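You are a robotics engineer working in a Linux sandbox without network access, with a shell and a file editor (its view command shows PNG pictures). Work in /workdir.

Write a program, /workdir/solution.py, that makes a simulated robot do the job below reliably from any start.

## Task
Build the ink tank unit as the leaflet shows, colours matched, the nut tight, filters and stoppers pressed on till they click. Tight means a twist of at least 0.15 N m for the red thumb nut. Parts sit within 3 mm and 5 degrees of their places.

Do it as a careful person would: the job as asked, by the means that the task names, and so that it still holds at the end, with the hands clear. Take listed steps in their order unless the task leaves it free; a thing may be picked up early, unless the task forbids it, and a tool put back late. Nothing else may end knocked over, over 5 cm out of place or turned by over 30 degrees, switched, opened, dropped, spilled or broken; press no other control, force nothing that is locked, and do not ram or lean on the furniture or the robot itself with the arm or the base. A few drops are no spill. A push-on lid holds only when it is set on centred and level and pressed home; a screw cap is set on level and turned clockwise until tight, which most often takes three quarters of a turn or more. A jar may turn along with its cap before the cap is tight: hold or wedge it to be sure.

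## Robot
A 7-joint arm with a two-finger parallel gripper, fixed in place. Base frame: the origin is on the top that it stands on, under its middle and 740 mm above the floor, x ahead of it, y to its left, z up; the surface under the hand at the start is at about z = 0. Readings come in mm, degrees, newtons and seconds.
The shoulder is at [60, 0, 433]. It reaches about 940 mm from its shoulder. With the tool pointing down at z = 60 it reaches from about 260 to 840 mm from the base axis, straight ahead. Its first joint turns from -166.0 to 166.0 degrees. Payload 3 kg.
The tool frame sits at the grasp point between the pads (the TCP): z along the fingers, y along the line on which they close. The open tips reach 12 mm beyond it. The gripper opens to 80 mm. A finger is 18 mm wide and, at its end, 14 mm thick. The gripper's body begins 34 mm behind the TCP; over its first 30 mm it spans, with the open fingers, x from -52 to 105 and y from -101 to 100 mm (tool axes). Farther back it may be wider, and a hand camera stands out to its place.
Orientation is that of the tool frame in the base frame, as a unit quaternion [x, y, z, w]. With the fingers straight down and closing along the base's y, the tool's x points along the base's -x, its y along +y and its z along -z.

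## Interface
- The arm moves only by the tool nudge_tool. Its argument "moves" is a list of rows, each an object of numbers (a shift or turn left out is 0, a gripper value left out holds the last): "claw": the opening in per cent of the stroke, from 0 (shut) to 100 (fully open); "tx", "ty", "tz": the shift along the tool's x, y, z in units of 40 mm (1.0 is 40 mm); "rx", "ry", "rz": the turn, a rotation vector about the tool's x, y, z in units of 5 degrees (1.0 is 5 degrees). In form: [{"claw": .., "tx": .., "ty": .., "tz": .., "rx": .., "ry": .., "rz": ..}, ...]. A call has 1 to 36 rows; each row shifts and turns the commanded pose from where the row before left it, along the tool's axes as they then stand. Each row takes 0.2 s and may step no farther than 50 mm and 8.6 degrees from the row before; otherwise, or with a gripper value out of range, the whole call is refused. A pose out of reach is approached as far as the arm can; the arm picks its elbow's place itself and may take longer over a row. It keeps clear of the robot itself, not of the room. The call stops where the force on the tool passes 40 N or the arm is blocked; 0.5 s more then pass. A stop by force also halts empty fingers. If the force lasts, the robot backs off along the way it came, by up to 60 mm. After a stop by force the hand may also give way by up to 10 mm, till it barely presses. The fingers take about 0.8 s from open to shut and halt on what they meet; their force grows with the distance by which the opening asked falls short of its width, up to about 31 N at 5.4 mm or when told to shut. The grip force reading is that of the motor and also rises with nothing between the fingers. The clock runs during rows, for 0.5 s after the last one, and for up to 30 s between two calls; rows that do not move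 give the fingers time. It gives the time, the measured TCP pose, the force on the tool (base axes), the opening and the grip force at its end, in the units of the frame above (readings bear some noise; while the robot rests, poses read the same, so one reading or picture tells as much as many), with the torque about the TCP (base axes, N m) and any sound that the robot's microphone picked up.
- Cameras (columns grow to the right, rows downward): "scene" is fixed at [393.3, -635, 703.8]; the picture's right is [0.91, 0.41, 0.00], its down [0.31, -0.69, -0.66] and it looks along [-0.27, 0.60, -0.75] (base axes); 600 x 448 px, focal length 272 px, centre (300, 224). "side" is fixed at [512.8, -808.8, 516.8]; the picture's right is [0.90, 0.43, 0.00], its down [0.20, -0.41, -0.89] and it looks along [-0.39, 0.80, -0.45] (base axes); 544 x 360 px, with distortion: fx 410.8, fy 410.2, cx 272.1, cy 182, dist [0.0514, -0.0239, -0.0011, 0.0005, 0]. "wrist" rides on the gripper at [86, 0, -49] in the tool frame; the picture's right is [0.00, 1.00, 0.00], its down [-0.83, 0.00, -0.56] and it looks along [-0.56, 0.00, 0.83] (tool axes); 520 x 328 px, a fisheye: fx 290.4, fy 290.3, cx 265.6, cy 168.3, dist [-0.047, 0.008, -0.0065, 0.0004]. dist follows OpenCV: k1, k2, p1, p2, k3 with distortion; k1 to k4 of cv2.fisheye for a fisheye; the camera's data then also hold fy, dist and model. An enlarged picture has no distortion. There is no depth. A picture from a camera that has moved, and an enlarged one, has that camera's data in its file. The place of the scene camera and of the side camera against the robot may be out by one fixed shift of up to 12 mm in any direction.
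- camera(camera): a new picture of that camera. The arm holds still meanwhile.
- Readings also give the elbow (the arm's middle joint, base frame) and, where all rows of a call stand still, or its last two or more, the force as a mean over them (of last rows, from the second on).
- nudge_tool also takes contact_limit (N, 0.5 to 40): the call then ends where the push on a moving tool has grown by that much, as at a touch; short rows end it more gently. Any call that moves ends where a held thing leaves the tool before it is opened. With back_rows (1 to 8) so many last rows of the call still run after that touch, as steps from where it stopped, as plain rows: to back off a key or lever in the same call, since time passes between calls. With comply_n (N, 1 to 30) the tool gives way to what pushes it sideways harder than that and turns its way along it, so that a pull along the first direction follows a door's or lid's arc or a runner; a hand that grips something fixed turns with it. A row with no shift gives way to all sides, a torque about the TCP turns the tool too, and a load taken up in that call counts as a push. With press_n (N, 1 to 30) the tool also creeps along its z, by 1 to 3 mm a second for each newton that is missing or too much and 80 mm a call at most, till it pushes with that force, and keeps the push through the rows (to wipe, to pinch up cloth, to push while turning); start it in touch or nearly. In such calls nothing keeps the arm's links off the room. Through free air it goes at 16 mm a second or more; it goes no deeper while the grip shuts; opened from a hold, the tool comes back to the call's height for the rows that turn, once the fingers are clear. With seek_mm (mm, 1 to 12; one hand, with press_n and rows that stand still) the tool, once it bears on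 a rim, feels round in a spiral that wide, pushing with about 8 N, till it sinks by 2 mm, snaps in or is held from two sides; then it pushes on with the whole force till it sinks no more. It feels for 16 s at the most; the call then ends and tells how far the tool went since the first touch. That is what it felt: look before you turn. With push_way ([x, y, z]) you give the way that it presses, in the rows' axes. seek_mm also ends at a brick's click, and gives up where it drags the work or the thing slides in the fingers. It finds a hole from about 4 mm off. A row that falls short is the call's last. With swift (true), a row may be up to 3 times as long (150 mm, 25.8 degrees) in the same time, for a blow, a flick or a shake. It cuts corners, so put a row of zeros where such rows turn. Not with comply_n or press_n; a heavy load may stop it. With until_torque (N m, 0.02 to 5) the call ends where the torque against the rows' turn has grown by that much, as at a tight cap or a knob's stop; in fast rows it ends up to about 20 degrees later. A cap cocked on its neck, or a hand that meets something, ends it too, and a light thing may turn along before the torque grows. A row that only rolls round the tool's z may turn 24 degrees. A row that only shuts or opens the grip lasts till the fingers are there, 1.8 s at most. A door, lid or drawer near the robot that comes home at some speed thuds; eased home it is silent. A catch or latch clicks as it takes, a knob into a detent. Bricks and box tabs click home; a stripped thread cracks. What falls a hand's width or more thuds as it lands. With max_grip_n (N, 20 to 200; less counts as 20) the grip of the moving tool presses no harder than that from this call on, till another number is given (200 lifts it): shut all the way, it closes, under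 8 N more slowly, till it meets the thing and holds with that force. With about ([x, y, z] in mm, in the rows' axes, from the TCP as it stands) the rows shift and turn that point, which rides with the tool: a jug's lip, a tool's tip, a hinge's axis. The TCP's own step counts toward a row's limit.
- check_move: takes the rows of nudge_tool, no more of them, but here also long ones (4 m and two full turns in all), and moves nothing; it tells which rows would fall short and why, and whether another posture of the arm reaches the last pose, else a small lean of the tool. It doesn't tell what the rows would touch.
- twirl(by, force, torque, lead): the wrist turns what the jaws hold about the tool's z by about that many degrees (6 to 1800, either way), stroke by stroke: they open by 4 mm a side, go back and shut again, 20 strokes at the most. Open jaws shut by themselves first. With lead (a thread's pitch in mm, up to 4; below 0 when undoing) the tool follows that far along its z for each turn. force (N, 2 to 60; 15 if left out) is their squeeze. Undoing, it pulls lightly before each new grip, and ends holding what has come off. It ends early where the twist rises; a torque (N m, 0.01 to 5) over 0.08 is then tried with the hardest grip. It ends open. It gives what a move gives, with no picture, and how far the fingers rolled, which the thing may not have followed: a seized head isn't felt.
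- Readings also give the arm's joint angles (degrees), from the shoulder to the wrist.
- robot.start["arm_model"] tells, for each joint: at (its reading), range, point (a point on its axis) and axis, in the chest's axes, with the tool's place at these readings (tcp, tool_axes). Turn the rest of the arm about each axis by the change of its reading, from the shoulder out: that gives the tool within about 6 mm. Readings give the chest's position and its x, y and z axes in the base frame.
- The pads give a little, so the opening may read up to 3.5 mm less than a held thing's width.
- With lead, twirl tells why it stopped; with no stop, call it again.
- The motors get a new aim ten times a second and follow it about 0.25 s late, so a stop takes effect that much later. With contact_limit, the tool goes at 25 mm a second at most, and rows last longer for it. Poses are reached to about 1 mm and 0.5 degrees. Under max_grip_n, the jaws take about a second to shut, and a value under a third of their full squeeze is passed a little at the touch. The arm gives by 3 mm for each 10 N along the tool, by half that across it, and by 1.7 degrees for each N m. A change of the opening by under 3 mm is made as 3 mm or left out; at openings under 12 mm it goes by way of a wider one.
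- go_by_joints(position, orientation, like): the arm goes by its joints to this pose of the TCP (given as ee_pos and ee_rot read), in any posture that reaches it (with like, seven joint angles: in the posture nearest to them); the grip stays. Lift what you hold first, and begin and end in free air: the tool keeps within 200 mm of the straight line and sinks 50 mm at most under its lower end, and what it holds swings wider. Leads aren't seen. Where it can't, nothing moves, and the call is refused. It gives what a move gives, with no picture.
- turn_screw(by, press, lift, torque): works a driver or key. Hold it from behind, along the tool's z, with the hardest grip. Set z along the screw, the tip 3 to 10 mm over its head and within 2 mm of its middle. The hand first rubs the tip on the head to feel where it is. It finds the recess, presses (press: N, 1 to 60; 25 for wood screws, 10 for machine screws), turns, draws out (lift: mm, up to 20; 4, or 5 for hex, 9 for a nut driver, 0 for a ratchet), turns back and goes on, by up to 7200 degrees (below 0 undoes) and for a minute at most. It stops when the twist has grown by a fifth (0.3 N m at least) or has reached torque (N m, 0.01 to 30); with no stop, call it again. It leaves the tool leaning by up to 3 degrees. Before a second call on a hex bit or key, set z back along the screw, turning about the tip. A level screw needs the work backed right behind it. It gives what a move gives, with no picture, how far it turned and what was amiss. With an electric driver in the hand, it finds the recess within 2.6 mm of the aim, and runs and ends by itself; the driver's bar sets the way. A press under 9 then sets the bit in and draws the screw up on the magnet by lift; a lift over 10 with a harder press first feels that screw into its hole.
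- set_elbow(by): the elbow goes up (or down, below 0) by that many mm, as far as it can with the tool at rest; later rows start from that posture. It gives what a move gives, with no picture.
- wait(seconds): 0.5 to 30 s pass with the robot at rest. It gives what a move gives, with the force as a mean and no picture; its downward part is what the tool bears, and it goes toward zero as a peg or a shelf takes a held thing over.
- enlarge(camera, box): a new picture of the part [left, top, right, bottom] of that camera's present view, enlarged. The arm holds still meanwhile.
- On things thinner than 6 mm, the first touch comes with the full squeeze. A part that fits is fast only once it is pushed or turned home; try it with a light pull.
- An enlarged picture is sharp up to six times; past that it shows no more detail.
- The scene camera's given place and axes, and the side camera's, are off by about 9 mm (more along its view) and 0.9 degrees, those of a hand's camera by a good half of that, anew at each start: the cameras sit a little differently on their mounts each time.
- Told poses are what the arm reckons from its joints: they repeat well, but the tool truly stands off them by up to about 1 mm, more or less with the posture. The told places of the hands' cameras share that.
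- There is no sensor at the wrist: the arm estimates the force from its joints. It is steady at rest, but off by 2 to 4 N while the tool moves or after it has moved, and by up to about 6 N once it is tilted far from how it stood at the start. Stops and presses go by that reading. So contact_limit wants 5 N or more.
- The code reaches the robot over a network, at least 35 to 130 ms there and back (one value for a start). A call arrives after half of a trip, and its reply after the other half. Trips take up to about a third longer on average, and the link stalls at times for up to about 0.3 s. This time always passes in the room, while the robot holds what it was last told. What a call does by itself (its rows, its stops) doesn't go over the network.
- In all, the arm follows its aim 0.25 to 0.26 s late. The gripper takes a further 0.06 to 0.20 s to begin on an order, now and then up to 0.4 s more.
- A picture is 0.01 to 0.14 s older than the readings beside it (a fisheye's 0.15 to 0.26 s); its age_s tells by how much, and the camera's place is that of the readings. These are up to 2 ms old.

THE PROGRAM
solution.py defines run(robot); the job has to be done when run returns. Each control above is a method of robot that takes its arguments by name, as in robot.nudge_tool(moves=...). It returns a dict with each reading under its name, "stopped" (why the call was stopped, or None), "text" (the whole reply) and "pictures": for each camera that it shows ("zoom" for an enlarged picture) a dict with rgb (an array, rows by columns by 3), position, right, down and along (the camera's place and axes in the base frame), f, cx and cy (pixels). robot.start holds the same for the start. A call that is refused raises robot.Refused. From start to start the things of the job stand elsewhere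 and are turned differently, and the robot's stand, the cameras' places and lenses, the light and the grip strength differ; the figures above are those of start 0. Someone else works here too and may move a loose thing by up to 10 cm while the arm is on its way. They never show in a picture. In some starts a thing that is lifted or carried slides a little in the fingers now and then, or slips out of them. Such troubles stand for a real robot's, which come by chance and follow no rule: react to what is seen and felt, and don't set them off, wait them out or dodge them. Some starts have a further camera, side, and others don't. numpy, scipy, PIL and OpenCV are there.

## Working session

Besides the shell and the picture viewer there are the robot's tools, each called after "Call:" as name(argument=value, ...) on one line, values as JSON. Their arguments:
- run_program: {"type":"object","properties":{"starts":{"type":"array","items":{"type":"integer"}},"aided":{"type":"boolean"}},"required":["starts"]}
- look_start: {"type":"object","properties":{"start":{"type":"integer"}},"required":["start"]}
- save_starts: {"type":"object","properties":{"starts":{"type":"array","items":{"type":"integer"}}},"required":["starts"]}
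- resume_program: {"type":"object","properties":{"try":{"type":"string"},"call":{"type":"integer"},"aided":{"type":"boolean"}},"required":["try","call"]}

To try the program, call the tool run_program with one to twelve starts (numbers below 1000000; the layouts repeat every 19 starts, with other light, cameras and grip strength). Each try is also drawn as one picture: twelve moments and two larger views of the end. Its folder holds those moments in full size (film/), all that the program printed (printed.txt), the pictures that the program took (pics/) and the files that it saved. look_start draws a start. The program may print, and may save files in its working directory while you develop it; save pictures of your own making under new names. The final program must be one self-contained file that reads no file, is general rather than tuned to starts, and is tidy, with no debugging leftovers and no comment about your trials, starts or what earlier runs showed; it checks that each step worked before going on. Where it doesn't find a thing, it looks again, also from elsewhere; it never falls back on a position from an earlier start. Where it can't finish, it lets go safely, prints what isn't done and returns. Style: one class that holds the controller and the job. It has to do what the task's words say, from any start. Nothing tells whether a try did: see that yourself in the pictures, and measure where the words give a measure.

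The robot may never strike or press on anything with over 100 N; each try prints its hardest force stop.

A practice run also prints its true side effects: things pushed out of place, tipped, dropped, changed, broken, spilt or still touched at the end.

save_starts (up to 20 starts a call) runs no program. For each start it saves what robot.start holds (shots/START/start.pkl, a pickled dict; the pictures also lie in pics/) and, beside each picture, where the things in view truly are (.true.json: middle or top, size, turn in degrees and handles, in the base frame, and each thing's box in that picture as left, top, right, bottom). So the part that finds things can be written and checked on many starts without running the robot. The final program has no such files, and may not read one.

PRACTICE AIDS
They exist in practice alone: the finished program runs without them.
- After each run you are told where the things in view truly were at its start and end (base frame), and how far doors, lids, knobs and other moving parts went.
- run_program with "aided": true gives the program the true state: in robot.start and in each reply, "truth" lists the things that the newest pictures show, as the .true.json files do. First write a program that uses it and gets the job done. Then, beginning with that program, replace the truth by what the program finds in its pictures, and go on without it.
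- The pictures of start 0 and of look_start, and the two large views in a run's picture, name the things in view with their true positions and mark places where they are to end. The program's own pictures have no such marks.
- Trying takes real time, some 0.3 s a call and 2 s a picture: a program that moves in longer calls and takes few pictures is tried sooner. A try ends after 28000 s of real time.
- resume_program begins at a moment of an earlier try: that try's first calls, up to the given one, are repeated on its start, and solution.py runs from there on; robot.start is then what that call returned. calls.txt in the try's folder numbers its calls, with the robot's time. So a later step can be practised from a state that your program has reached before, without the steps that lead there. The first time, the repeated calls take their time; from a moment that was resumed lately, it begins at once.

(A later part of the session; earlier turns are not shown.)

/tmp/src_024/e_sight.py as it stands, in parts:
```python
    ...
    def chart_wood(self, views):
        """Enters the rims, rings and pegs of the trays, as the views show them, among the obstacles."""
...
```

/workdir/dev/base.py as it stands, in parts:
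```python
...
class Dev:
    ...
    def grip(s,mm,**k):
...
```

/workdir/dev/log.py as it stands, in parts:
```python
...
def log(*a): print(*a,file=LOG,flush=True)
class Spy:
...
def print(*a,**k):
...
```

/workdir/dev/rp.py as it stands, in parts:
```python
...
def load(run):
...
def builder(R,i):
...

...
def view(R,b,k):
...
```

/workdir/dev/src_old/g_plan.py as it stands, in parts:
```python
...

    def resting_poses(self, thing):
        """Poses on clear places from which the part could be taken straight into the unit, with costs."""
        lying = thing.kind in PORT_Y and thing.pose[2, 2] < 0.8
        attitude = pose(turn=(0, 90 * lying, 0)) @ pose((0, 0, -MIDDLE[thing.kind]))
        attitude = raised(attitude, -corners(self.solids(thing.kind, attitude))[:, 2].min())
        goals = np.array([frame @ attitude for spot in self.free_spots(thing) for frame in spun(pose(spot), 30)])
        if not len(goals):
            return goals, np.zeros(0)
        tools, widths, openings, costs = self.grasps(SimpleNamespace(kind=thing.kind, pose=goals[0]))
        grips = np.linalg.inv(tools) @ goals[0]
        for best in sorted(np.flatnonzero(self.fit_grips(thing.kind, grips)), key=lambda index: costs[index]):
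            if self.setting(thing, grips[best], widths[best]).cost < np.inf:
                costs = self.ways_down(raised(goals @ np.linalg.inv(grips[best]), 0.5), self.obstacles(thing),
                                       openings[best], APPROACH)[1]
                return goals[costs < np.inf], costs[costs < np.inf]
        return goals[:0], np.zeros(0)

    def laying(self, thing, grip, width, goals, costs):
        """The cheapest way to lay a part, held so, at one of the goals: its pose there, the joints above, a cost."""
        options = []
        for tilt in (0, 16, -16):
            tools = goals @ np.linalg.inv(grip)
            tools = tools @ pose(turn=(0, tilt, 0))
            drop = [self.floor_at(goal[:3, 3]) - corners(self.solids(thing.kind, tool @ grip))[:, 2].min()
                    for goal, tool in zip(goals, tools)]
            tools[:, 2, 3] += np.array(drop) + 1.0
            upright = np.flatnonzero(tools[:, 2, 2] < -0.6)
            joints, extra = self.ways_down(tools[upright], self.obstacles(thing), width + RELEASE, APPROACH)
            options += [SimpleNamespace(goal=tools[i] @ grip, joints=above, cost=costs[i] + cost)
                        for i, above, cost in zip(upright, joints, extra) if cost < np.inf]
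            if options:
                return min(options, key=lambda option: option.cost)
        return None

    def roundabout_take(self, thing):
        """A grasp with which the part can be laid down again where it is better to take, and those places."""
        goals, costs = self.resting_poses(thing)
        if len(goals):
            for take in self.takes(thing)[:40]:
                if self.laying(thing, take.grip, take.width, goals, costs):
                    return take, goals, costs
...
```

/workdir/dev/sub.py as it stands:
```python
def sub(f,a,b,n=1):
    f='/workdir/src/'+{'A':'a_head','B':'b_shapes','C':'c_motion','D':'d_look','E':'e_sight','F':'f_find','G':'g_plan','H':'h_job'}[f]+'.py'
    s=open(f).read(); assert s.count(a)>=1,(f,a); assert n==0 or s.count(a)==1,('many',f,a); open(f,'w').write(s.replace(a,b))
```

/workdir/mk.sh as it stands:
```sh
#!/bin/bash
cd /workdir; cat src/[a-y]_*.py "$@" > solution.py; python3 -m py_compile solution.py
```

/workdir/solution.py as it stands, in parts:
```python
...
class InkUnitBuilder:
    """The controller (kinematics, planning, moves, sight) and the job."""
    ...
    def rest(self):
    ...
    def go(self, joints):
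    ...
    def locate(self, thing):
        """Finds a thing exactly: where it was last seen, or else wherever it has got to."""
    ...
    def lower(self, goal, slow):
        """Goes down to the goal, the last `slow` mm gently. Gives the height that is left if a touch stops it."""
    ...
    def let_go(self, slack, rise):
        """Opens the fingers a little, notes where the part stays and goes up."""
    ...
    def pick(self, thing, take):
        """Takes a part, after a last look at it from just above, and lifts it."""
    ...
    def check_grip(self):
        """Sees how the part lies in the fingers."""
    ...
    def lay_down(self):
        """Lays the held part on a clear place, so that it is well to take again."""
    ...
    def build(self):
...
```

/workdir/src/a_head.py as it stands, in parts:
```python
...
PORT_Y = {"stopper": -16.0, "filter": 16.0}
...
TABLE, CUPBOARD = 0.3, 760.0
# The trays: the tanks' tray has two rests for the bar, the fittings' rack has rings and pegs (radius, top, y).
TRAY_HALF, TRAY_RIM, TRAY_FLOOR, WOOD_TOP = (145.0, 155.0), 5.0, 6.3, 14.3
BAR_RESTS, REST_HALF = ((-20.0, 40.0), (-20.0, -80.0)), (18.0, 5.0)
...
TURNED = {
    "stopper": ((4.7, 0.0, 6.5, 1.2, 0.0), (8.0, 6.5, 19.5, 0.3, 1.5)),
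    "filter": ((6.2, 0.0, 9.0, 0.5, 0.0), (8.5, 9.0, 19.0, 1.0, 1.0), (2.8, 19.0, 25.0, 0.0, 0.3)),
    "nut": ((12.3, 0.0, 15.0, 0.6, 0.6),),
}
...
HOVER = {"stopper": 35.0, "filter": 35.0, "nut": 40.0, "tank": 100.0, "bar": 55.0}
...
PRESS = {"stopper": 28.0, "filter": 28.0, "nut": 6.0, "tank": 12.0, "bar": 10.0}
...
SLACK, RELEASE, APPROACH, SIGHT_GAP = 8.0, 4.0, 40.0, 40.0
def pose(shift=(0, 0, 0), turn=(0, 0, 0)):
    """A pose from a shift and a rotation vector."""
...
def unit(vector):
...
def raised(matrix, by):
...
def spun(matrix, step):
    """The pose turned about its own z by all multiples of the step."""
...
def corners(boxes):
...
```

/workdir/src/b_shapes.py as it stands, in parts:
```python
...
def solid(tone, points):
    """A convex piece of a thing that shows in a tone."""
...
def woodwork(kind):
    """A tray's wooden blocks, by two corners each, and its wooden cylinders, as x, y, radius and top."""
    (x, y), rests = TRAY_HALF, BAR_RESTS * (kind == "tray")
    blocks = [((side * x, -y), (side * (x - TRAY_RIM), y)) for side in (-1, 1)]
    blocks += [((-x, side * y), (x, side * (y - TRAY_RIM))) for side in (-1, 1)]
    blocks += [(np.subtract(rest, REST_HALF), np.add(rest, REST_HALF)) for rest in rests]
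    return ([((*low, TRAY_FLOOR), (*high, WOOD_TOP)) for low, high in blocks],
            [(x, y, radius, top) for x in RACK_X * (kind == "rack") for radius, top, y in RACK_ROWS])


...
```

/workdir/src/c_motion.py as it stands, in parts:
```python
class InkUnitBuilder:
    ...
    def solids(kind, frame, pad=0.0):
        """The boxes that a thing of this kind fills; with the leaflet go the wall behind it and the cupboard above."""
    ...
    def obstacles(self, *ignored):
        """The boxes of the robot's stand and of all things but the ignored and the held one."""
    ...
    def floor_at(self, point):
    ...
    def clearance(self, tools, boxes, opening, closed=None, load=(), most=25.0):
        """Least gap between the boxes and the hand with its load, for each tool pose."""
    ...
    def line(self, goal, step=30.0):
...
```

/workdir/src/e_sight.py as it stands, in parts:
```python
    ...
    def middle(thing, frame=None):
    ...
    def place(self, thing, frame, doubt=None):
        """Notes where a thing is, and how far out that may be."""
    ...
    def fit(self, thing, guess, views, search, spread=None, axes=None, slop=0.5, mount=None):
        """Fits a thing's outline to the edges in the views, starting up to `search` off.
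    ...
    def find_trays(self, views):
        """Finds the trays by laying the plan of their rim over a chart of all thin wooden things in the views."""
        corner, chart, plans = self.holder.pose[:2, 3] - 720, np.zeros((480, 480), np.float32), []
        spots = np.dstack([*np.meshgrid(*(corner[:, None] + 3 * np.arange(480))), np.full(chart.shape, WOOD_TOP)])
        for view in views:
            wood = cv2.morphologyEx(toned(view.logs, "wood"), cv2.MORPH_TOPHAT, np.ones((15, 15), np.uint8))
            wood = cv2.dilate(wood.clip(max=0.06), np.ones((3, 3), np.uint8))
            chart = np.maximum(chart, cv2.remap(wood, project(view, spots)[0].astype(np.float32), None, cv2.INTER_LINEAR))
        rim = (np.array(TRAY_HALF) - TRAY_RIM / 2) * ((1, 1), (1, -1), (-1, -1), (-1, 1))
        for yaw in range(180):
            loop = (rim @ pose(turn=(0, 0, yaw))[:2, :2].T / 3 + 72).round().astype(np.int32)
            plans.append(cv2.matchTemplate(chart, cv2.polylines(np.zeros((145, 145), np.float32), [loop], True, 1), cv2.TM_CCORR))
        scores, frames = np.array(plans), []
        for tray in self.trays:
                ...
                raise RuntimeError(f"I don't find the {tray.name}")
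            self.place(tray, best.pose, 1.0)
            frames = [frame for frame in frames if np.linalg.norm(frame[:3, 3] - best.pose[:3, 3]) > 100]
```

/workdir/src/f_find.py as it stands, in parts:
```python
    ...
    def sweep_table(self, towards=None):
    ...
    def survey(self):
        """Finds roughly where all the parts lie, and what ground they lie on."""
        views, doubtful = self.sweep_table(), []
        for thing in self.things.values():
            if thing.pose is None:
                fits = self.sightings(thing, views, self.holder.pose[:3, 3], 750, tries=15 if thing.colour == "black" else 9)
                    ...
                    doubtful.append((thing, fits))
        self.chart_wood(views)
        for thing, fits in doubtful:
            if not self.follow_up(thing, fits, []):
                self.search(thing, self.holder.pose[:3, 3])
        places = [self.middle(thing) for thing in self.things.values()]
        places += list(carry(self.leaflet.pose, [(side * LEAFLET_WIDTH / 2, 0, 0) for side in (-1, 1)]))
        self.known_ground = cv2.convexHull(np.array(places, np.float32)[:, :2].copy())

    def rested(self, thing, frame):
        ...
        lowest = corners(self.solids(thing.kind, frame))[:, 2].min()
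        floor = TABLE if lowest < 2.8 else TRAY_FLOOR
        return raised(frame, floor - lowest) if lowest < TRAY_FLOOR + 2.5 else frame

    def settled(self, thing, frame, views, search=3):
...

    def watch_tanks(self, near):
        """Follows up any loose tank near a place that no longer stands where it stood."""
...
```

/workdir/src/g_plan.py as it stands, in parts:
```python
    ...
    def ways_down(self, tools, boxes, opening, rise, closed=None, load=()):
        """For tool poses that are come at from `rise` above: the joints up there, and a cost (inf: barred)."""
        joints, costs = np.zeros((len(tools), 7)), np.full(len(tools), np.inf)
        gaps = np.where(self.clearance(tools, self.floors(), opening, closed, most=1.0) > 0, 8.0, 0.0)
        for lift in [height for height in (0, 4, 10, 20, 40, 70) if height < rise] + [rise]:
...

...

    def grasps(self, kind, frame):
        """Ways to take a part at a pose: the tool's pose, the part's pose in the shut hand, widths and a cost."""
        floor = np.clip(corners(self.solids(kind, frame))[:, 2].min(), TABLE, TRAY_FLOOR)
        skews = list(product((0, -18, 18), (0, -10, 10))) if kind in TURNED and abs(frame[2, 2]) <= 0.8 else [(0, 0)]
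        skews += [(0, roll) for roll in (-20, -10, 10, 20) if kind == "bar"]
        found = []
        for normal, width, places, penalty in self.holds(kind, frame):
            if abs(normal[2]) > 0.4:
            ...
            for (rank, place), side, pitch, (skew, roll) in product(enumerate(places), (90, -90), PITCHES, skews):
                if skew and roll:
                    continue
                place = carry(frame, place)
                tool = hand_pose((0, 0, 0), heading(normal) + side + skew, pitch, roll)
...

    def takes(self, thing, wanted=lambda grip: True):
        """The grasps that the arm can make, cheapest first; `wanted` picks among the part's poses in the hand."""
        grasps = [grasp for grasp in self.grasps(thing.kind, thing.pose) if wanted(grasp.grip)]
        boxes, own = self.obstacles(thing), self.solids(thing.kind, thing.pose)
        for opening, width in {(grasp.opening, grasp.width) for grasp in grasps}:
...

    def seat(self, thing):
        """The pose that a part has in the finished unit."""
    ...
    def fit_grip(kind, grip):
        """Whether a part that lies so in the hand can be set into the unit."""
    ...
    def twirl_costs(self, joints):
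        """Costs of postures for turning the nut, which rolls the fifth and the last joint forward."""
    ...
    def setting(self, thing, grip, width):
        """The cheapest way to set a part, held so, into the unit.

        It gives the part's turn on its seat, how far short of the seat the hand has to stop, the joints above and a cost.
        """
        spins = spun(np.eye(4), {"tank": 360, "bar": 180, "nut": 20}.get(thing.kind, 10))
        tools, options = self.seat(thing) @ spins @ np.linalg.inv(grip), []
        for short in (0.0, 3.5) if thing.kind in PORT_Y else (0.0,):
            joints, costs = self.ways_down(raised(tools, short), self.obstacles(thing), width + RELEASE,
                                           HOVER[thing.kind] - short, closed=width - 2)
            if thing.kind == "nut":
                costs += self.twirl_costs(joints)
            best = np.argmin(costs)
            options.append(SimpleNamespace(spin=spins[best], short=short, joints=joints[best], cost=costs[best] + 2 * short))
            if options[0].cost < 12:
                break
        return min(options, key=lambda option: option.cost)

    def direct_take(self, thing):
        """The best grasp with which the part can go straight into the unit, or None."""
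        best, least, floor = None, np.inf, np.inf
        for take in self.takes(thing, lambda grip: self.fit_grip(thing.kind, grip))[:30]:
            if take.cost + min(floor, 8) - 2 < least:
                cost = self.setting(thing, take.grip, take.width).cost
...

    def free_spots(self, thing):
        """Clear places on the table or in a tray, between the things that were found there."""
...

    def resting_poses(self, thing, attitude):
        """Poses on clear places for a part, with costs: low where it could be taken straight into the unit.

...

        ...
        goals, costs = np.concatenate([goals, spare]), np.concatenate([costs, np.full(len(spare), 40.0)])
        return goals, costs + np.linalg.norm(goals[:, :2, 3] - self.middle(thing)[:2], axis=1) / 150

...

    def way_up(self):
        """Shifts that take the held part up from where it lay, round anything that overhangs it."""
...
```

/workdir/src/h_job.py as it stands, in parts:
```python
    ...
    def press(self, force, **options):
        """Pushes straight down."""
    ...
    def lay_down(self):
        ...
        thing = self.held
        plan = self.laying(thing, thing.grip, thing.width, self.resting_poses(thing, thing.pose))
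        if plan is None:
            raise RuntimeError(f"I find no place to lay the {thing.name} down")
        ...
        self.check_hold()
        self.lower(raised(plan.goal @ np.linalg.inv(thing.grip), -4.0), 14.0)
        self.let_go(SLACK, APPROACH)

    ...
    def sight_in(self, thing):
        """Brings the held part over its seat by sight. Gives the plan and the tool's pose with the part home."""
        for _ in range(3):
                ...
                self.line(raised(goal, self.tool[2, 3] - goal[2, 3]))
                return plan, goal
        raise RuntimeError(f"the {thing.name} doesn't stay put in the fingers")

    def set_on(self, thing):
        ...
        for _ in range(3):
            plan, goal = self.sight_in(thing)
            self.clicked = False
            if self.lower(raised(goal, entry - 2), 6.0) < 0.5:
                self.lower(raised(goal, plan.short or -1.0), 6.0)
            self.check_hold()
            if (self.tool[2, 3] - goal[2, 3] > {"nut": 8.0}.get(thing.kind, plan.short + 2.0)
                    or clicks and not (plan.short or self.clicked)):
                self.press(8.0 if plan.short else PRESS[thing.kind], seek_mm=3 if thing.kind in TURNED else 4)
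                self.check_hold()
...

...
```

View /tmp/a.png

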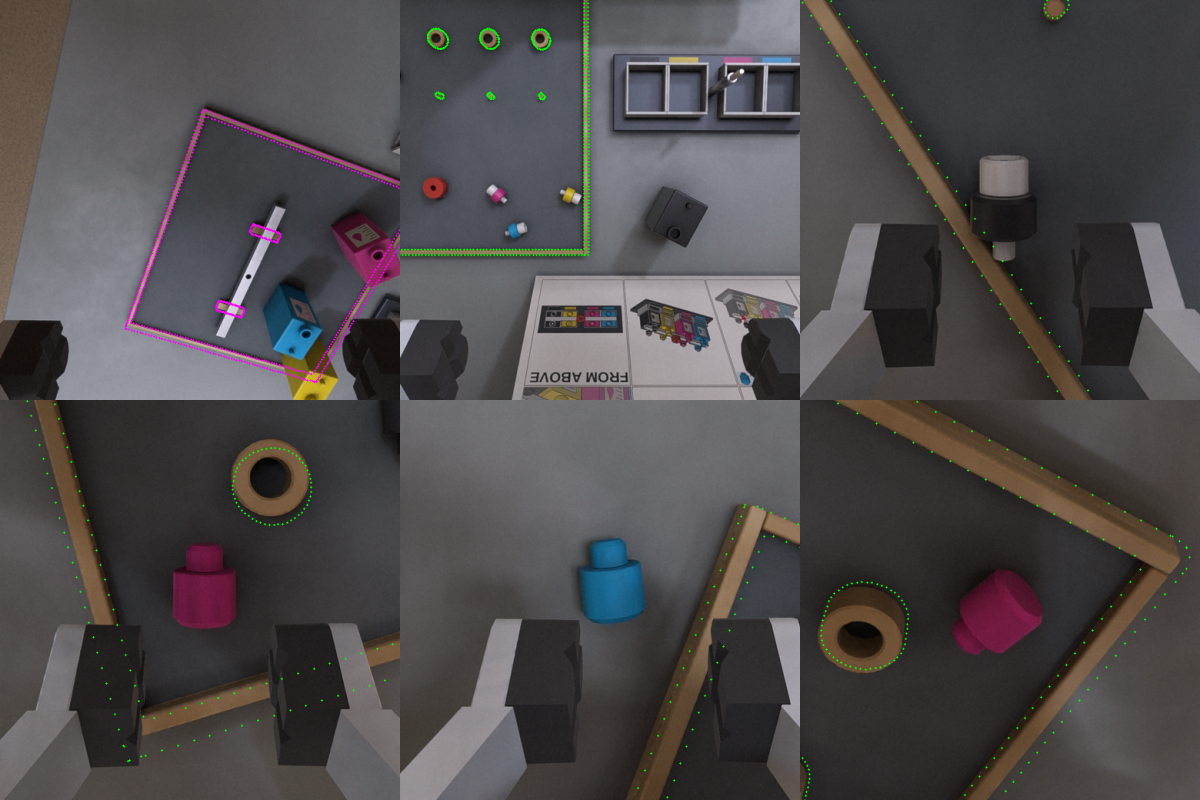

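```bash
cd /workdir && cat > /tmp/s9.py <<'E'
import sys,time; sys.path.insert(0,'/workdir/dev')
import rp
from rp import *
D=[]
for run in ('018_start1','024_start0','024_start2','024_start3'):
    R=load(run); i=[i for i,f in enumerate(R.F) if f['fn']=='take'][0]; b=builder(R,i)
    V=[view(R,b,k) for k in [f for f in R.F if f['tag']=='survey'][0]['views']]; b.find_trays(V); D.append((b,V))
P=dict(hx=145,hy=155,w=5,top=14.3,foot=6.3,ifoot=6.3)
def score(P):
    def pcs(kind,colour,old=rp.pieces):
        return None
    out=[]
    def mk(kind):
        x,y,w=P['hx'],P['hy'],P['w']; L=[]
        for s in (-1,1):
            L.append(solid('wood',[(a,b_,z) for a,f in ((s*x,P['foot']),(s*(x-w),P['ifoot'])) for b_ in (-y,y) for z in (f,P['top'])]))
            L.append(solid('wood',[(b_,a,z) for a,f in ((s*y,P['foot']),(s*(y-w),P['ifoot'])) for b_ in (-x,x) for z in (f,P['top'])]))
        return L+OP(kind,'wood')[4:]
    C={k:mk(k) for k in('tray','rack')}
    rp.pieces=lambda k,c: C[k] if k in C else OP(k,c)
    for b,V in D:
        for t in b.trays: out.append(b.fit(t,t.pose,V,0,(5,5,0.1,0.02,0.02,2),slop=1.0).share)
    return np.mean(out),np.round(out,2).tolist()
OP=rp.pieces
best=score(P); print(best)
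for k,vals in (('foot',(0.3,3)),('w',(4,4.5)),('hx',(144,143,144.5,146)),('hy',(154,153,154.5,156)),('top',(13.3,15.3)),('ifoot',(4,8)),('w',(4,4.5,5,5.5))):
    for v in vals:
        Q=dict(P,**{k:v}); s=score(Q); print(k,v,round(s[0],3))
        if s[0]>best[0]: best,P=s,Q
print(P,best)
E
python3 /tmp/s9.py
```

```text
(np.float64(0.5617918231441389), [0.56, 0.53, 0.59, 0.51, 0.62, 0.53, 0.56, 0.58])
foot 0.3 0.536
foot 3 0.546
w 4 0.662
w 4.5 0.626
hx 144 0.68
hx 143 0.636
hx 144.5 0.675
hx 146 0.628
hy 154 0.721
hy 153 0.724
hy 154.5 0.693
hy 156 0.619
top 13.3 0.721
top 15.3 0.698
ifoot 4 0.668
ifoot 8 0.746
w 4 0.746
w 4.5 0.699
w 5 0.607
w 5.5 0.512
{'hx': 144, 'hy': 153, 'w': 4, 'top': 14.3, 'foot': 6.3, 'ifoot': 8} (np.float64(0.7459408215512141), [0.57, 0.75, 0.76, 0.85, 0.77, 0.83, 0.69, 0.74])
```

```bash
cd /workdir && cat > /tmp/ed.py <<'E'
import sys,re; sys.path.insert(0,'/workdir/dev')
from sub import sub
sub('A','(145.0, 155.0), 5.0, 6.3','(144.0, 153.5), 4.0, 6.3')
sub('B','[((*low, TRAY_FLOOR), (*high','[((*low, TRAY_FLOOR + 1), (*high')
sub('F','''        views, doubtful = self.sweep_table(), []
''','''        views, doubtful = self.sweep_table(), []
        self.find_trays(views)
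''')
sub('F','''        self.chart_wood(views)
        for thing, fits''','''        for thing, fits''')
sub('F','''                    self.chart_wood(views)
''','''                    self.watch_trays(views)
''')
sub('F','''        places = [self.middle(thing) for thing in self.things.values()]
''','''        places = [self.middle(thing) for thing in self.things.values()]
        places += list(corners(self.floors()[1:]))
''')
sub('F','''        floor = TABLE if lowest < 2.8 else TRAY_FLOOR
        return raised(frame, floor - lowest) if lowest < TRAY_FLOOR + 2.5 else frame
''','''        return raised(frame, self.floor_at(middle) - lowest) if lowest < self.floor_at(middle) + 3 else frame
''')
sub('F','''    def watch_tanks(''','''    def watch_trays(self, views):
        """Renews where the trays stand from close views, and finds them anew if one has gone from its place."""
        for tray in self.trays:
            fit = self.fit(tray, tray.pose, views, 3, (2, 2, 0.1, 0.02, 0.02, 0.4))
            if fit.evidence > 0.5:
                self.place(tray, raised(fit.pose, -fit.pose[2, 3]))
            elif fit.evidence < -2.5:
                self.find_trays(self.sweep_table())
                return

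    def watch_tanks(''')
sub('E','''            self.place(tray, best.pose, 1.0)''','''            self.place(tray, raised(best.pose, -best.pose[2, 3]), 1.0)''')
sub('G','''        gaps = np.where(self.clearance(tools, self.floors(), opening, closed, most=1.0) > 0, 8.0, 0.0)''','''        gaps = np.where(self.clearance(tools, self.floors(), opening, closed, most=1.0) > 0, 8.0, 0.0)''')
sub('G','''    def grasps(self, kind, frame):
        """Ways to take a part at a pose: the tool's pose, the part's pose in the shut hand, widths and a cost."""
        floor = np.clip(corners(self.solids(kind, frame))[:, 2].min(), TABLE, TRAY_FLOOR)
        skews = list(product((0, -18, 18), (0, -10, 10))) if kind in TURNED and abs(frame[2, 2]) <= 0.8 else [(0, 0)]
        skews += [(0, roll) for roll in (-20, -10, 10, 20) if kind == "bar"]
        found = []
''','''    def grasps(self, kind, frame, awkward=False):
        """Ways to take a part at a pose: the tool's pose, the part's pose in the shut hand, widths and a cost.

        The pads may meet it askew or rolled and square it up as they shut; awkward grasps go farther in that.
        """
        floor, rolls = self.floor_at(frame[:3, 3]), (0, -10, 10, -20, 20)
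        lying = kind in TURNED and abs(frame[2, 2]) <= 0.8
        if awkward:
            skews = list(product(range(-44, 45, 11) if lying else (0, -10, 10), rolls))
        else:
            skews = [(0, roll) for roll in rolls[:5 if kind == "bar" else 3 if lying else 1]] + [(-18, 0), (18, 0)] * lying
        found = []
''')
sub('G','''                if skew and roll:
                    continue
''','')
sub('G','''    def takes(self, thing, wanted=lambda grip: True):
        """The grasps that the arm can make, cheapest first; `wanted` picks among the part's poses in the hand."""
        grasps = [grasp for grasp in self.grasps(thing.kind, thing.pose) if wanted(grasp.grip)]
''','''    def takes(self, thing, grasps):
        """Those of the grasps that the arm can make, cheapest first."""
''')
sub('G','''        """The cheapest way to set a part, held so, into the unit.

        It gives the part's turn on its seat, how far short of the seat the hand has to stop, the joints above and a cost.
        """
        spins = spun(np.eye(4), {"tank": 360, "bar": 180, "nut": 20}.get(thing.kind, 10))
        tools, options = self.seat(thing) @ spins @ np.linalg.inv(grip), []
        for short in (0.0, 3.5) if thing.kind in PORT_Y else (0.0,):
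            joints, costs = self.ways_down(raised(tools, short), self.obstacles(thing), width + RELEASE,
                                           HOVER[thing.kind] - short, closed=width - 2)
            if thing.kind == "nut":
                costs += self.twirl_costs(joints)
            best = np.argmin(costs)
            options.append(SimpleNamespace(spin=spins[best], short=short, joints=joints[best], cost=costs[best] + 2 * short))
            if options[0].cost < 12:
                break
        return min(options, key=lambda option: option.cost)
''','''        """The cheapest way to set a part, held so, into the unit: its turn on its seat, the joints above and a cost."""
        spins = spun(np.eye(4), {"tank": 360, "bar": 180, "nut": 20}.get(thing.kind, 10))
        joints, costs = self.ways_down(self.seat(thing) @ spins @ np.linalg.inv(grip), self.obstacles(thing),
                                       width + RELEASE, HOVER[thing.kind], closed=width - 2)
        if thing.kind == "nut":
            costs += self.twirl_costs(joints)
        return SimpleNamespace(spin=spins[costs.argmin()], joints=joints[costs.argmin()], cost=costs.min())
''')
sub('G','''        for take in self.takes(thing, lambda grip: self.fit_grip(thing.kind, grip))[:30]:
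''','''        grasps = [grasp for grasp in self.grasps(thing.kind, thing.pose) if self.fit_grip(thing.kind, grasp.grip)]
        for take in self.takes(thing, grasps)[:40]:
''')
s=open('/workdir/src/g_plan.py').read()
a=s.index('    def resting_poses'); b=s.index('    def way_up')
s=s[:a]+'''    def resting_poses(self, thing):
        """Sets of poses on clear places for a part, the best set first: upright, lying if it rolls, and as it lay.

        Each pose has a cost, which is low where the part can be taken with a grip that is fit to set it in.
        """
        spots, boxes = self.free_spots(thing), self.obstacles(thing)
        for attitude in [np.eye(4)] + [pose(turn=(0, 90, 0))] * (thing.kind in PORT_Y) + [thing.pose]:
            frame = pose(-self.middle(thing, attitude)) @ attitude
            frame = raised(frame, -corners(self.solids(thing.kind, frame))[:, 2].min())
            goals = np.array([turn @ frame for spot in spots for turn in spun(pose((*spot[:2], self.floor_at(spot))), 20)])
            costs = np.full(len(goals), 30.0)
            grasps = [grasp for grasp in self.grasps(thing.kind, goals[0]) if self.fit_grip(thing.kind, grasp.grip)]
            grasps.sort(key=lambda grasp: grasp.cost)
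            fit = (grasp for grasp in grasps[:20] if self.setting(thing, grasp.grip, grasp.width).cost < np.inf)
            if grasps:
                grasp = next(fit, grasps[0])
                tools = goals @ np.linalg.inv(goals[0]) @ grasp.tool
                costs = np.minimum(costs, self.ways_down(tools, boxes, grasp.opening, APPROACH)[1])
            yield goals, costs + np.linalg.norm(goals[:, :2, 3] - self.middle(thing)[:2], axis=1) / 150

    def laying(self, thing, grip, width, goals, costs):
        """The cheapest way to put a part, held so, down at one of the goals: the tool's pose, the joints above, a cost.

        Where the hand needs the room, the part is let go a little tilted.
        """
        load, boxes = self.solids(thing.kind, grip, 3.0), self.obstacles(thing)
        outermost = corners(self.solids(thing.kind, grip)).T
        floors = (goals[:, 2] @ np.vstack([corners(self.solids(thing.kind, np.eye(4))).T, np.ones(outermost.shape[1])])).min(axis=1)
        for limit, tilt in product((25, np.inf), (0, 6, -6, 9, -9, 12, -12, 15, -15)):
            tools = goals @ np.linalg.inv(grip) @ pose(turn=(0, tilt, 0))
            tools[:, 2, 3] = floors - (tools[:, 2, :3] @ outermost).min(axis=1)
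            some = np.flatnonzero((tools[:, 2, 2] < -0.6) & (costs < limit))
            joints, extra = self.ways_down(tools[some], boxes, width + SLACK, APPROACH, load=load)
            extra += costs[some] + abs(tilt) / 2
            if extra.min(initial=np.inf) < np.inf:
                return SimpleNamespace(tool=tools[some[extra.argmin()]], joints=joints[extra.argmin()], cost=extra.min())
        return None

    def roundabout_take(self, thing):
        """A grasp with which the part can be put down again so that it is better to take."""
        takes = {}
        for awkward in (False, True):
            for take in [] if takes else self.takes(thing, self.grasps(thing.kind, thing.pose, awkward)):
                takes.setdefault(tuple(np.round(20 * take.grip[:3, 2]).astype(int)), take)
        for goals, costs in self.resting_poses(thing):
            best, least = None, np.inf
            for take in takes.values():
                laying = take.cost + 6 < least and self.laying(thing, take.grip, take.width, goals, costs)
                if laying and take.cost + laying.cost < least:
                    best, least = take, take.cost + laying.cost
            if best:
                return best
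        raise RuntimeError(f"I find no way to take the {thing.name}")

'''+s[b:]
open('/workdir/src/g_plan.py','w').write(s)
sub('H','''        plan = self.laying(thing, thing.grip, thing.width, self.resting_poses(thing, thing.pose))
        if plan is None:''','''        plan = next(filter(None, (self.laying(thing, thing.grip, thing.width, *rests) for rests in self.resting_poses(thing))), None)
        if plan is None:''')
sub('H','raised(plan.goal @ np.linalg.inv(thing.grip), -4.0)','raised(plan.tool, -4.0)')
sub('H','''        """Brings the held part over its seat by sight. Gives the plan and the tool's pose with the part home."""''','''        """Brings the held part over its seat by sight. Gives the tool's pose with the part home."""''')
sub('H','return plan, goal','return goal')
sub('H','''            plan, goal = self.sight_in(thing)
''','''            goal = self.sight_in(thing)
''')
sub('H','raised(goal, plan.short or -1.0)','raised(goal, -1.0)')
sub('H','''            if (self.tool[2, 3] - goal[2, 3] > {"nut": 8.0}.get(thing.kind, plan.short + 2.0)
                    or clicks and not (plan.short or self.clicked)):
                self.press(8.0 if plan.short else PRESS[thing.kind], seek_mm''','''            if self.tool[2, 3] - goal[2, 3] > (8.0 if thing.kind == "nut" else 2.0) or clicks and not self.clicked:
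                self.press(PRESS[thing.kind], seek_mm''')
E
python3 /tmp/ed.py && cat > /tmp/s10.py <<'E'
import sys,time; sys.path.insert(0,'/workdir/dev')
from rp import *
def withtrays(R,i):
    b=builder(R,i)
    if b.trays[0].pose is None:
        j=[i for i,f in enumerate(R.F) if f['tag']=='survey'][0]; b0=builder(R,j); b0.find_trays([view(R,b0,k) for k in R.F[j]['views']])
        for t,u in zip(b.trays,b0.trays): t.pose,t.doubt=u.pose,u.doubt
    b.known_ground=cv2.convexHull(np.vstack([b.known_ground[:,0],corners(b.floors()[1:])[:,:2]]).astype(np.float32))
    return b
def plan(b,t):
    t0=time.time(); k=b.direct_take(t); s='direct'
    if k is None:
        try: k=b.roundabout_take(t)
        except RuntimeError as e: print(t.name,e); return
        for n,rests in enumerate(b.resting_poses(t)):
            L=b.laying(t,k.grip,k.width,*rests)
            if L: break
        g=L.tool@k.grip; s='set %d cost %.1f goal %s axis %s tool z %.0f'%(n,L.cost,b.middle(t,g),g[:3,2].round(2).tolist(),np.degrees(np.arccos(-L.tool[2,2])))
    else: s+=' set cost %.1f'%b.setting(t,k.grip,k.width).cost
    print(t.name,b.middle(t),'cost %.1f pitch %.0f'%(k.cost,np.degrees(np.arccos(-k.tool[2,2]))),s,'%.1fs'%(time.time()-t0))
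if __name__=='__main__':
  for run,ids in (('024_start0',(231,236,255,260,290)),('024_start2',(234,239,262)),('024_start3',(200,224,249,253,263)),('024_start5',(161,224,227,230))):
    R=load(run)
    for i in ids:
        b=withtrays(R,i); print(run,i,end=' '); plan(b,b.things[R.F[i]['name']])
E
python3 /tmp/s10.py
```

```text
024_start0 231 Traceback (most recent call last):
  File "/tmp/s10.py", line 25, in <module>
    b=withtrays(R,i); print(run,i,end=' '); plan(b,b.things[R.F[i]['name']])
                                            ~~~~^^^^^^^^^^^^^^^^^^^^^^^^^^^^
  File "/tmp/s10.py", line 11, in plan
    t0=time.time(); k=b.direct_take(t); s='direct'
                      ~~~~~~~~~~~~~^^^
  File "sol", line 1230, in direct_take
  File "sol", line 1166, in grasps
TypeError: can't multiply sequence by non-int of type 'numpy.bool'
```

```bash
cd /workdir && sed -i 's/lying = kind in TURNED and abs(frame\[2, 2\]) <= 0.8/lying = bool(kind in TURNED and abs(frame[2, 2]) <= 0.8)/' src/g_plan.py && python3 /tmp/s10.py
```

```text
024_start0 231 magenta stopper [  40.9 -246.6    8.3] cost 5.1 pitch 14 set 1 cost 7.1 goal [ 341.8 -313.4   14.3] axis [1.0, -0.0, 0.0] tool z 14 4.2s
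024_start0 236 magenta stopper [ 343.3 -194.5   14.3] cost 6.4 pitch 44 set 0 cost 13.1 goal [ 342.5 -314.6   18.1] axis [-0.13, 0.22, 0.97] tool z 31 3.3s
024_start0 255 yellow stopper [ 101.9 -172.1    8.3] cost 8.9 pitch 48 set 1 cost 6.6 goal [ 344.3 -193.3   14.3] axis [0.77, -0.64, 0.0] tool z 48 3.3s
024_start0 260 yellow stopper [ 102.3 -233.6    8.3] cost 6.1 pitch 28 set 1 cost 8.1 goal [ 344.3 -193.3   14.3] axis [0.77, 0.64, 0.0] tool z 28 3.5s
024_start0 290 yellow stopper [ 103.9 -232.8    8.3] cost 5.1 pitch 14 set 1 cost 6.7 goal [ 347.4 -312.2   14.3] axis [1.0, -0.0, 0.0] tool z 14 4.2s
024_start2 234 yellow stopper [ 227.6 -324.4   14.3] cost 10.5 pitch 26 set 0 cost 13.0 goal [ 350.  -270.6   18.1] axis [-0.2, 0.17, 0.97] tool z 49 2.5s
024_start2 239 yellow stopper [ 348.8 -269.9   14.3] cost 5.3 pitch 48 set 0 cost 16.1 goal [383.8 249.6  18. ] axis [-0.1, 0.18, 0.98] tool z 30 3.2s
024_start2 262 black stopper [ 173.  -170.9   14.3] cost 10.0 pitch 44 set 1 cost 7.3 goal [ 346.4 -270.5   14.3] axis [-0.77, -0.64, 0.0] tool z 44 3.3s
024_start3 200 black filter [ 306.1 -270.1   14.8] cost 15.4 pitch 17 set 1 cost 5.8 goal [ 345.  -170.    14.8] axis [0.17, -0.98, 0.0] tool z 14 2.4s
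024_start3 224 cyan stopper [ 182.7 -310.     8.3] cost 7.0 pitch nan set 1 cost 6.7 goal [ 346.  -169.6   14.3] axis [1.0, 0.0, 0.0] tool z nan 3.1s
024_start3 249 magenta stopper [ 180.3 -249.4   14.3] cost 9.4 pitch 14 set 1 cost 6.3 goal [ 348.1 -170.5   14.3] axis [0.17, -0.98, 0.0] tool z 14 3.3s
024_start3 253 magenta stopper [ 180.3 -249.4   14.3] cost 9.4 pitch 14 set 1 cost 6.2 goal [ 348.1 -170.5   14.3] axis [0.17, -0.98, 0.0] tool z 14 3.5s
024_start3 263 yellow stopper [347.8 -90.2  14.3] cost 5.9 pitch 48 set 0 cost 11.9 goal [ 389.3 -210.7   18. ] axis [-0.2, 0.07, 0.98] tool z 30 3.8s
024_start5 161 magenta filter [309.6 -32.1  14.8] cost 12.3 pitch 39 direct set cost 2.8 0.3s
024_start5 224 magenta stopper [172.5 -97.6   8.3] cost 21.9 pitch 42 set 1 cost 6.0 goal [281.2 -83.5  14.3] axis [0.94, 0.34, 0.0] tool z 36 5.2s
024_start5 227 magenta stopper [172.7 -97.4   8.3] cost 22.0 pitch 42 set 1 cost 6.0 goal [281.2 -83.5  14.3] axis [0.94, 0.34, 0.0] tool z 36 5.2s
024_start5 230 yellow stopper [217.7 -13.1  14.3] cost 7.6 pitch 44 direct set cost 7.7 0.4s/tmp/s10.py:18: RuntimeWarning: invalid value encountered in arccos
  g=L.tool@k.grip; s='set %d cost %.1f goal %s axis %s tool z %.0f'%(n,L.cost,b.middle(t,g),g[:3,2].round(2).tolist(),np.degrees(np.arccos(-L.tool[2,2])))
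/tmp/s10.py:20: RuntimeWarning: invalid value encountered in arccos
  print(t.name,b.middle(t),'cost %.1f pitch %.0f'%(k.cost,np.degrees(np.arccos(-k.tool[2,2]))),s,'%.1fs'%(time.time()-t0))
```

```bash
cd /workdir && cat dev/x0.py; cat dev/x1.py | head -30; grep -n "^== " runs/024_start2/log.txt | sed -n 9,16p
```

```text
START0={'arm_model': {'at': [0.24, -10.17, 0.9, 149.76, 0.24, 40.42, 0.91], 'range': [[-164.0, 164.0], [-99.0, 99.0], [-164.0, 164.0], [6.0, 174.0], [-164.0, 164.0], [-33.0, 179.0], [-209.0, 119.0]], 'point': [[60.0, 0.0, 0.0], [60.0, 0.0, 0.0], [4.2, -0.2, 311.1], [85.4, 1.4, 325.6], [397.1, 6.9, 86.7], [397.1, 6.9, 86.7], [485.0, 8.3, -20.3]], 'axis': [[0.0, 0.0, 1.0], [-0.0042, 1.0, 0.0], [-0.1766, -0.0007, 0.9843], [-0.0196, 0.9998, -0.0028], [0.6481, 0.0106, -0.7615], [-0.0164, 0.9999, 0.0], [-0.0001, 0.0, -1.0]], 'slides': [False, False, False, False, False, False, False], 'tcp': [485.0, 8.3, -120.3], 'tool_axes': [[-1.0, -0.0006, 0.0001], [-0.0006, 1.0, 0.0], [-0.0001, 0.0, -1.0]]}, 'chest position': [-0.2, 0.3, 433.1], 'ee_pos': [485.0, 8.1, 312.6], 'ee_rot': [0.0, 1.0, 0.0, 0.0], 'force': [0.0, 0.0, 0.0], 'finger_gap': 79.9, 'pictures': {'wrist': {'position': [400.6, 8.2, 360.9], 'right': [-0.0006, 1.0, 0.0003], 'down': [0.826, 0.0003, 0.5636], 'along': [0.5636, 0.0005, -0.826], 'f': 290.4, 'cx': 265.6, 'cy': 168.3, 'fy': 290.3, 'dist': [-0.047, 0.008, -0.0065, 0.0004], 'model': 'fisheye', 'age_s': 0.228}}, 'joint angles': [0.2, -10.2, 0.9, 149.8, 0.2, 40.4, 0.9]}

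def resumed(robot):
    np.set_printoptions(precision=1,suppress=True,linewidth=200)
    class W:
        start=START0
        def __getattr__(s,k): return getattr(robot,k)
    START0['pictures']['wrist']['rgb']=np.zeros((328,520,3))
    b=InkUnitBuilder(W()); b.rest(); return b

def run(robot):
    b=resumed(robot)
    def hop(like,say=True):
        like=np.array(like,float); goal=b.forward(like[None])[0][0]
        r=b.note(robot.go_by_joints(position=goal[:3,3].tolist(),like=like.tolist(),orientation=Rotation.from_matrix(goal[:3,:3]).as_quat().tolist()))
        if r['stopped']: print(r['text']); raise SystemExit
    if robot.start['time']>100:
        first=b.joints.copy(); print(first,b.tool[:3,3])
        for k in range(8):
            r=b.note(robot.twirl(by=160,torque=0.25,lead=1.0))
            print(k,b.joints,b.tool[:3,3],b.tool[:3,2].round(3).tolist(),b.force,b.gap,r['stopped'],r.get('strokes'),r['time'])
            if r['stopped'] or abs(b.joints[4])>160: break
        print(r['text'])
        return
    ims=[]
    for j in ([0,-35,0,165,0,-10,0],[0,-35,0,165,0,-30,0],[-45,-35,0,165,0,-30,0],[-90,-35,0,165,0,-30,0],[45,-35,0,165,0,-30,0],[90,-35,0,165,0,-30,0]):
        hop(j); robot.wait(seconds=0.5); p=robot.camera(camera='wrist')['pictures']['wrist']; ims.append(p['rgb']); print(np.array(p['position']),np.array(p['along']).round(2).tolist())
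    cv2.imwrite('up.png',np.vstack([np.hstack(ims[:3]),np.hstack(ims[3:])])[...,::-1])
275:== yellow filter call 378 t 751 cpu 70
287:== yellow filter call 403 t 790 cpu 73
314:== black filter call 432 t 838 cpu 75
332:== cyan stopper call 464 t 888 cpu 77
344:== cyan stopper call 486 t 921 cpu 79
360:== magenta stopper call 515 t 965 cpu 81
372:== magenta stopper call 549 t 1019 cpu 84
386:== yellow stopper call 571 t 1054 cpu 87
```

```bash
cd /workdir && cat > dev/mkx.py <<'E'
"""mkx.py run fit_index script -> builds solution.py that resumes with that state"""
import sys,base64,zlib,subprocess; sys.path.insert(0,'/workdir/dev')
exec(open('/tmp/s10.py').read().split('def plan')[0])
R=load(sys.argv[1]); i=int(sys.argv[2]); b=withtrays(R,i)
st={k:v for k,v in R.start.items() if k in('arm_model','chest position','ee_pos','ee_rot','finger_gap','joint angles')}
st['pictures']={'wrist':{k:v for k,v in R.start['pictures']['wrist'].items() if k!='rgb'}}
blob=base64.b85encode(zlib.compress(pickle.dumps((st,b.things,b.mount,b.known_ground,b.held and b.held.name)))).decode()
open('/tmp/x_state.py','w').write('''
def resumed(robot):
    import base64,zlib
    st,things,mount,ground,held=pickle.loads(zlib.decompress(base64.b85decode(%r)))
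    st['pictures']['wrist']['rgb']=np.zeros((328,520,3))
    class W:
        start=st
        def __getattr__(s,k): return getattr(robot,k)
    b=InkUnitBuilder(Spy(W()))
    for n,t in things.items(): vars(b.things[n]).update(vars(t))
    b.mount,b.known_ground,b.held=mount,ground,held and b.things[held]; b.rest(); return b
def run(robot):
    b=resumed(robot)
    try: experiment(b)
    finally: pickle.dump((VIEWS,FITS,b.robot.start),open('fits.pkl','wb'))
def experiment(b): b.build()
'''%blob)
subprocess.run(['./mk.sh','dev/log.py','/tmp/x_state.py']+sys.argv[3:],cwd='/workdir')
E
cp /tmp/s10.py dev/s10.py; sed -i 's#/tmp/s10.py#/workdir/dev/s10.py#' dev/mkx.py
cat > /tmp/x2.py <<'E'
def experiment(b):
    t=b.things['yellow stopper']
    for n in range(18):
        b.locate(t); up=t.pose[2,2]>0.9
        print('now','UP' if up else 'lying',b.middle(t))
        goals,costs=list(b.resting_poses(t))[int(up)]
        takes={}
        for k in b.takes(t,b.grasps(t.kind,t.pose)): takes.setdefault(tuple(np.round(20*k.grip[:3,2]).astype(int)),k)
        opts=[(k,b.laying(t,k.grip,k.width,goals,costs)) for k in takes.values()]; opts=[o for o in opts if o[1]]
        if not opts:
            b.pick(t,b.roundabout_take(t)); b.lay_down(); continue
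        opts.sort(key=lambda o:o[0].cost+o[1].cost); k,L=opts[n//2%min(2,len(opts))]
        b.pick(t,k); b.check_grip(); L=b.laying(t,t.grip,t.width,goals,costs) or L
        b.go(L.joints); left=b.lower(raised(L.tool,-4),14); g=b.tool@t.grip
        print('  put: tilt %.0f tool %.0f left %.1f at'%(np.degrees(np.arccos(g[2,2])),np.degrees(np.arccos(-b.tool[2,2])),left),b.middle(t,g))
        b.let_go(SLACK,APPROACH)
E
python3 dev/mkx.py 024_start2 239 /tmp/x2.py
```

```text
(no output)
```

Call:
resume_program(try="024_start2", call=591, aided=true)

```text
start 2: the program ran to its end; ended at 1699 s after 353 calls; force stops 0; side effects: none; picture: runs/025_start2/film.png
truly, at the start (base frame, mm): ink tank holder middle [266.0, 50.0, 53.0], turned -90.0 degrees; cyan ink tank middle [269.0, 240.0, 48.0], turned -90.0 degrees; magenta ink tank middle [405.0, 140.0, 42.0], turned 98.0 degrees; yellow ink tank middle [195.0, 240.0, 48.0], turned -90.0 degrees; black ink tank middle [416.0, 239.0, 48.0], turned -43.0 degrees; clamp bar middle [286.0, 360.0, 19.0], turned 0.0 degrees; cyan stopper middle [214.0, -397.0, 8.0], turned -165.0 degrees; cyan air filter middle [364.0, -244.0, 15.0], turned -136.0 degrees; magenta stopper middle [21.0, -161.0, 8.0], turned 16.0 degrees; magenta air filter middle [285.0, -231.0, 15.0], turned 62.0 degrees; yellow stopper middle [229.0, -326.0, 14.0], turned -11.0 degrees; yellow air filter middle [361.0, 17.0, 9.0], turned 10.0 degrees; black stopper middle [174.0, -173.0, 14.0], turned -16.0 degrees; black air filter middle [419.0, -232.0, 15.0], turned 64.0 degrees; red thumb nut middle [363.0, -299.0, 14.0], turned 19.0 degrees; ink fittings tray middle [303.0, -235.0, 8.0], turned -89.0 degrees
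truly, at the end (base frame, mm): ink tank holder middle [266.0, 50.0, 53.0], turned -90.0 degrees; cyan ink tank middle [267.0, 128.0, 51.0], turned -90.0 degrees; magenta ink tank middle [267.0, 82.0, 51.0], turned -90.0 degrees; yellow ink tank middle [267.0, 18.0, 51.0], turned -90.0 degrees; black ink tank middle [266.0, -28.0, 51.0], turned -90.0 degrees; clamp bar middle [267.0, 50.0, 90.0], turned -91.0 degrees; cyan stopper middle [251.0, 128.0, 96.0], turned 12.0 degrees; cyan air filter middle [283.0, 128.0, 97.0], turned -11.0 degrees; magenta stopper middle [269.0, -230.0, 14.0], turned -120.0 degrees; magenta air filter middle [283.0, 82.0, 97.0], turned 21.0 degrees; yellow stopper middle [384.0, 252.0, 16.0], turned -72.0 degrees; yellow air filter middle [283.0, 18.0, 97.0], turned -4.0 degrees; black stopper middle [174.0, -172.0, 14.0], turned 61.0 degrees; black air filter middle [282.0, -27.0, 97.0], turned 11.0 degrees; red thumb nut middle [266.0, 50.0, 102.0], turned -82.0 degrees; ink tank tray middle [306.0, 340.0, 7.0], turned -90.0 degrees
now lying [ 349.3 -270.1   14.3]
  put: tilt 12 tool 30 left 2.5 at [384.1 249.8  16.5]
now UP [385.9 247.2  17.3]
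now UP [383.6 251.6  17.3]
now UP [383.5 250.1  17.3]
now UP [384.1 250.   17.3]
now UP [384.5 250.5  17.3]
now UP [384.1 250.9  17.3]
now UP [383.9 250.6  17.3]
now UP [383.6 250.8  17.3]
now UP [384.3 251.   17.3]
now UP [383.6 250.3  17.3]
now UP [384.3 251.5  17.3]
now UP [384.3 251.4  17.3]
now UP [383.8 250.4  17.3]
now UP [383.4 251.1  17.3]
now UP [383.2 250.8  17.3]
now UP [383.4 251.3  17.3]
now UP [383.  250.8  17.3]
```

```bash
cd /workdir && cat > /tmp/x2.py <<'E'
def experiment(b):
    t=b.things['yellow stopper']
    for n in range(30):
        b.locate(t); up=t.pose[2,2]>0.9
        print('now','UP' if up else 'lying',b.middle(t))
        if up:
            ks=[k for k in b.takes(t,b.grasps(t.kind,t.pose)) if k.tool[2,2]<-0.99]
            ks.sort(key=lambda k:-k.tool[:2,0]@unit(k.tool[:2,3]))
            b.pick(t,ks[0]); b.line(b.tool@pose(turn=(0,40,0))); b.lower(raised(b.tool,-50),20); b.let_go(SLACK,APPROACH); continue
        goals,costs=next(b.resting_poses(t))
        takes={}
        for k in b.takes(t,b.grasps(t.kind,t.pose)): takes.setdefault(tuple(np.round(20*k.grip[:3,2]).astype(int)),k)
        opts=[(k,b.laying(t,k.grip,k.width,goals,costs)) for k in takes.values()]; opts=[o for o in opts if o[1]]
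        if not opts:
            b.pick(t,b.roundabout_take(t)); b.lay_down(); print('  roundabout'); continue
        opts.sort(key=lambda o:o[0].cost+o[1].cost); k,L=opts[n//2%min(3,len(opts))]
        b.pick(t,k); b.check_grip(); L=b.laying(t,t.grip,t.width,goals,costs) or L
        b.go(L.joints); left=b.lower(raised(L.tool,-4),14); g=b.tool@t.grip
        print('  put: tilt %.0f tool %.0f left %.1f at'%(np.degrees(np.arccos(g[2,2])),np.degrees(np.arccos(-b.tool[2,2])),left),b.middle(t,g))
        b.let_go(SLACK,APPROACH)
E
python3 dev/mkx.py 024_start2 239 /tmp/x2.py
```

```text
(no output)
```

Call:
resume_program(try="024_start2", call=591, aided=true)

```text
start 2: the program ran to its end; ended at 2168 s after 591 calls; force stops 0; side effects: none; picture: runs/026_start2/film.png
truly, at the start (base frame, mm): ink tank holder middle [266.0, 50.0, 53.0], turned -90.0 degrees; cyan ink tank middle [269.0, 240.0, 48.0], turned -90.0 degrees; magenta ink tank middle [405.0, 140.0, 42.0], turned 98.0 degrees; yellow ink tank middle [195.0, 240.0, 48.0], turned -90.0 degrees; black ink tank middle [416.0, 239.0, 48.0], turned -43.0 degrees; clamp bar middle [286.0, 360.0, 19.0], turned 0.0 degrees; cyan stopper middle [214.0, -397.0, 8.0], turned -165.0 degrees; cyan air filter middle [364.0, -244.0, 15.0], turned -136.0 degrees; magenta stopper middle [21.0, -161.0, 8.0], turned 16.0 degrees; magenta air filter middle [285.0, -231.0, 15.0], turned 62.0 degrees; yellow stopper middle [229.0, -326.0, 14.0], turned -11.0 degrees; yellow air filter middle [361.0, 17.0, 9.0], turned 10.0 degrees; black stopper middle [174.0, -173.0, 14.0], turned -16.0 degrees; black air filter middle [419.0, -232.0, 15.0], turned 64.0 degrees; red thumb nut middle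 [363.0, -299.0, 14.0], turned 19.0 degrees; ink fittings tray middle [303.0, -235.0, 8.0], turned -89.0 degrees
truly, at the end (base frame, mm): ink tank holder middle [266.0, 50.0, 53.0], turned -90.0 degrees; cyan ink tank middle [267.0, 128.0, 51.0], turned -90.0 degrees; magenta ink tank middle [267.0, 82.0, 51.0], turned -90.0 degrees; yellow ink tank middle [267.0, 18.0, 51.0], turned -90.0 degrees; black ink tank middle [266.0, -28.0, 51.0], turned -90.0 degrees; clamp bar middle [267.0, 50.0, 90.0], turned -91.0 degrees; cyan stopper middle [251.0, 128.0, 96.0], turned 12.0 degrees; cyan air filter middle [283.0, 128.0, 97.0], turned -11.0 degrees; magenta stopper middle [269.0, -230.0, 14.0], turned -120.0 degrees; magenta air filter middle [283.0, 82.0, 97.0], turned 21.0 degrees; yellow stopper middle [384.0, 253.0, 16.0], turned -66.0 degrees; yellow air filter middle [283.0, 18.0, 97.0], turned -4.0 degrees; black stopper middle [174.0, -172.0, 14.0], turned 61.0 degrees; black air filter middle [282.0, -27.0, 97.0], turned 11.0 degrees; red thumb nut middle [266.0, 50.0, 102.0], turned -82.0 degrees; ink tank tray middle [307.0, 340.0, 7.0], turned -90.0 degrees
now lying [ 349.3 -270.1   14.3]
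  put: tilt 12 tool 30 left 2.8 at [384.  250.5  16.8]
now UP [385.9 247.2  17.3]
now lying [374.3 236.6  14.8]
  roundabout
now lying [383.4 250.7  14.8]
  roundabout
now lying [384.2 251.1  14.8]
  roundabout
now lying [383.8 250.6  14.8]
  roundabout
now lying [383.2 251.4  14.8]
  roundabout
now lying [384.2 250.8  14.8]
  roundabout
now lying [383.4 250.8  14.8]
  roundabout
now lying [383.2 251.4  14.8]
  roundabout
now lying [383.4 251.4  14.8]
  roundabout
now lying [382.8 250.3  14.8]
  roundabout
now lying [383.5 250.7  14.8]
  roundabout
now lying [383.5 251.2  14.8]
  roundabout
now lying [382.9 251.   14.8]
  roundabout
now lying [384.2 250.3  14.8]
  roundabout
now lying [383.3 250.5  14.8]
  roundabout
now lying [383.4 250.8  14.8]
  roundabout
now lying [383.3 251.5  14.8]
  roundabout
now lying [384.  250.7  14.8]
  roundabout
now lying [382.6 251.1  14.8]
  roundabout
now lying [383.  251.5  14.8]
  roundabout
now lying [383.2 250.7  14.8]
  roundabout
now lying [383.7 250.7  14.8]
  roundabout
now lying [383.8 250.3  14.8]
  roundabout
now lying [383.1 250.8  14.8]
  roundabout
now lying [383.8 251.6  14.8]
  roundabout
now lying [383.  251.1  14.8]
  roundabout
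now lying [384.3 251.   14.8]
  roundabout
now lying [383.4 251.   14.8]
  roundabout
```

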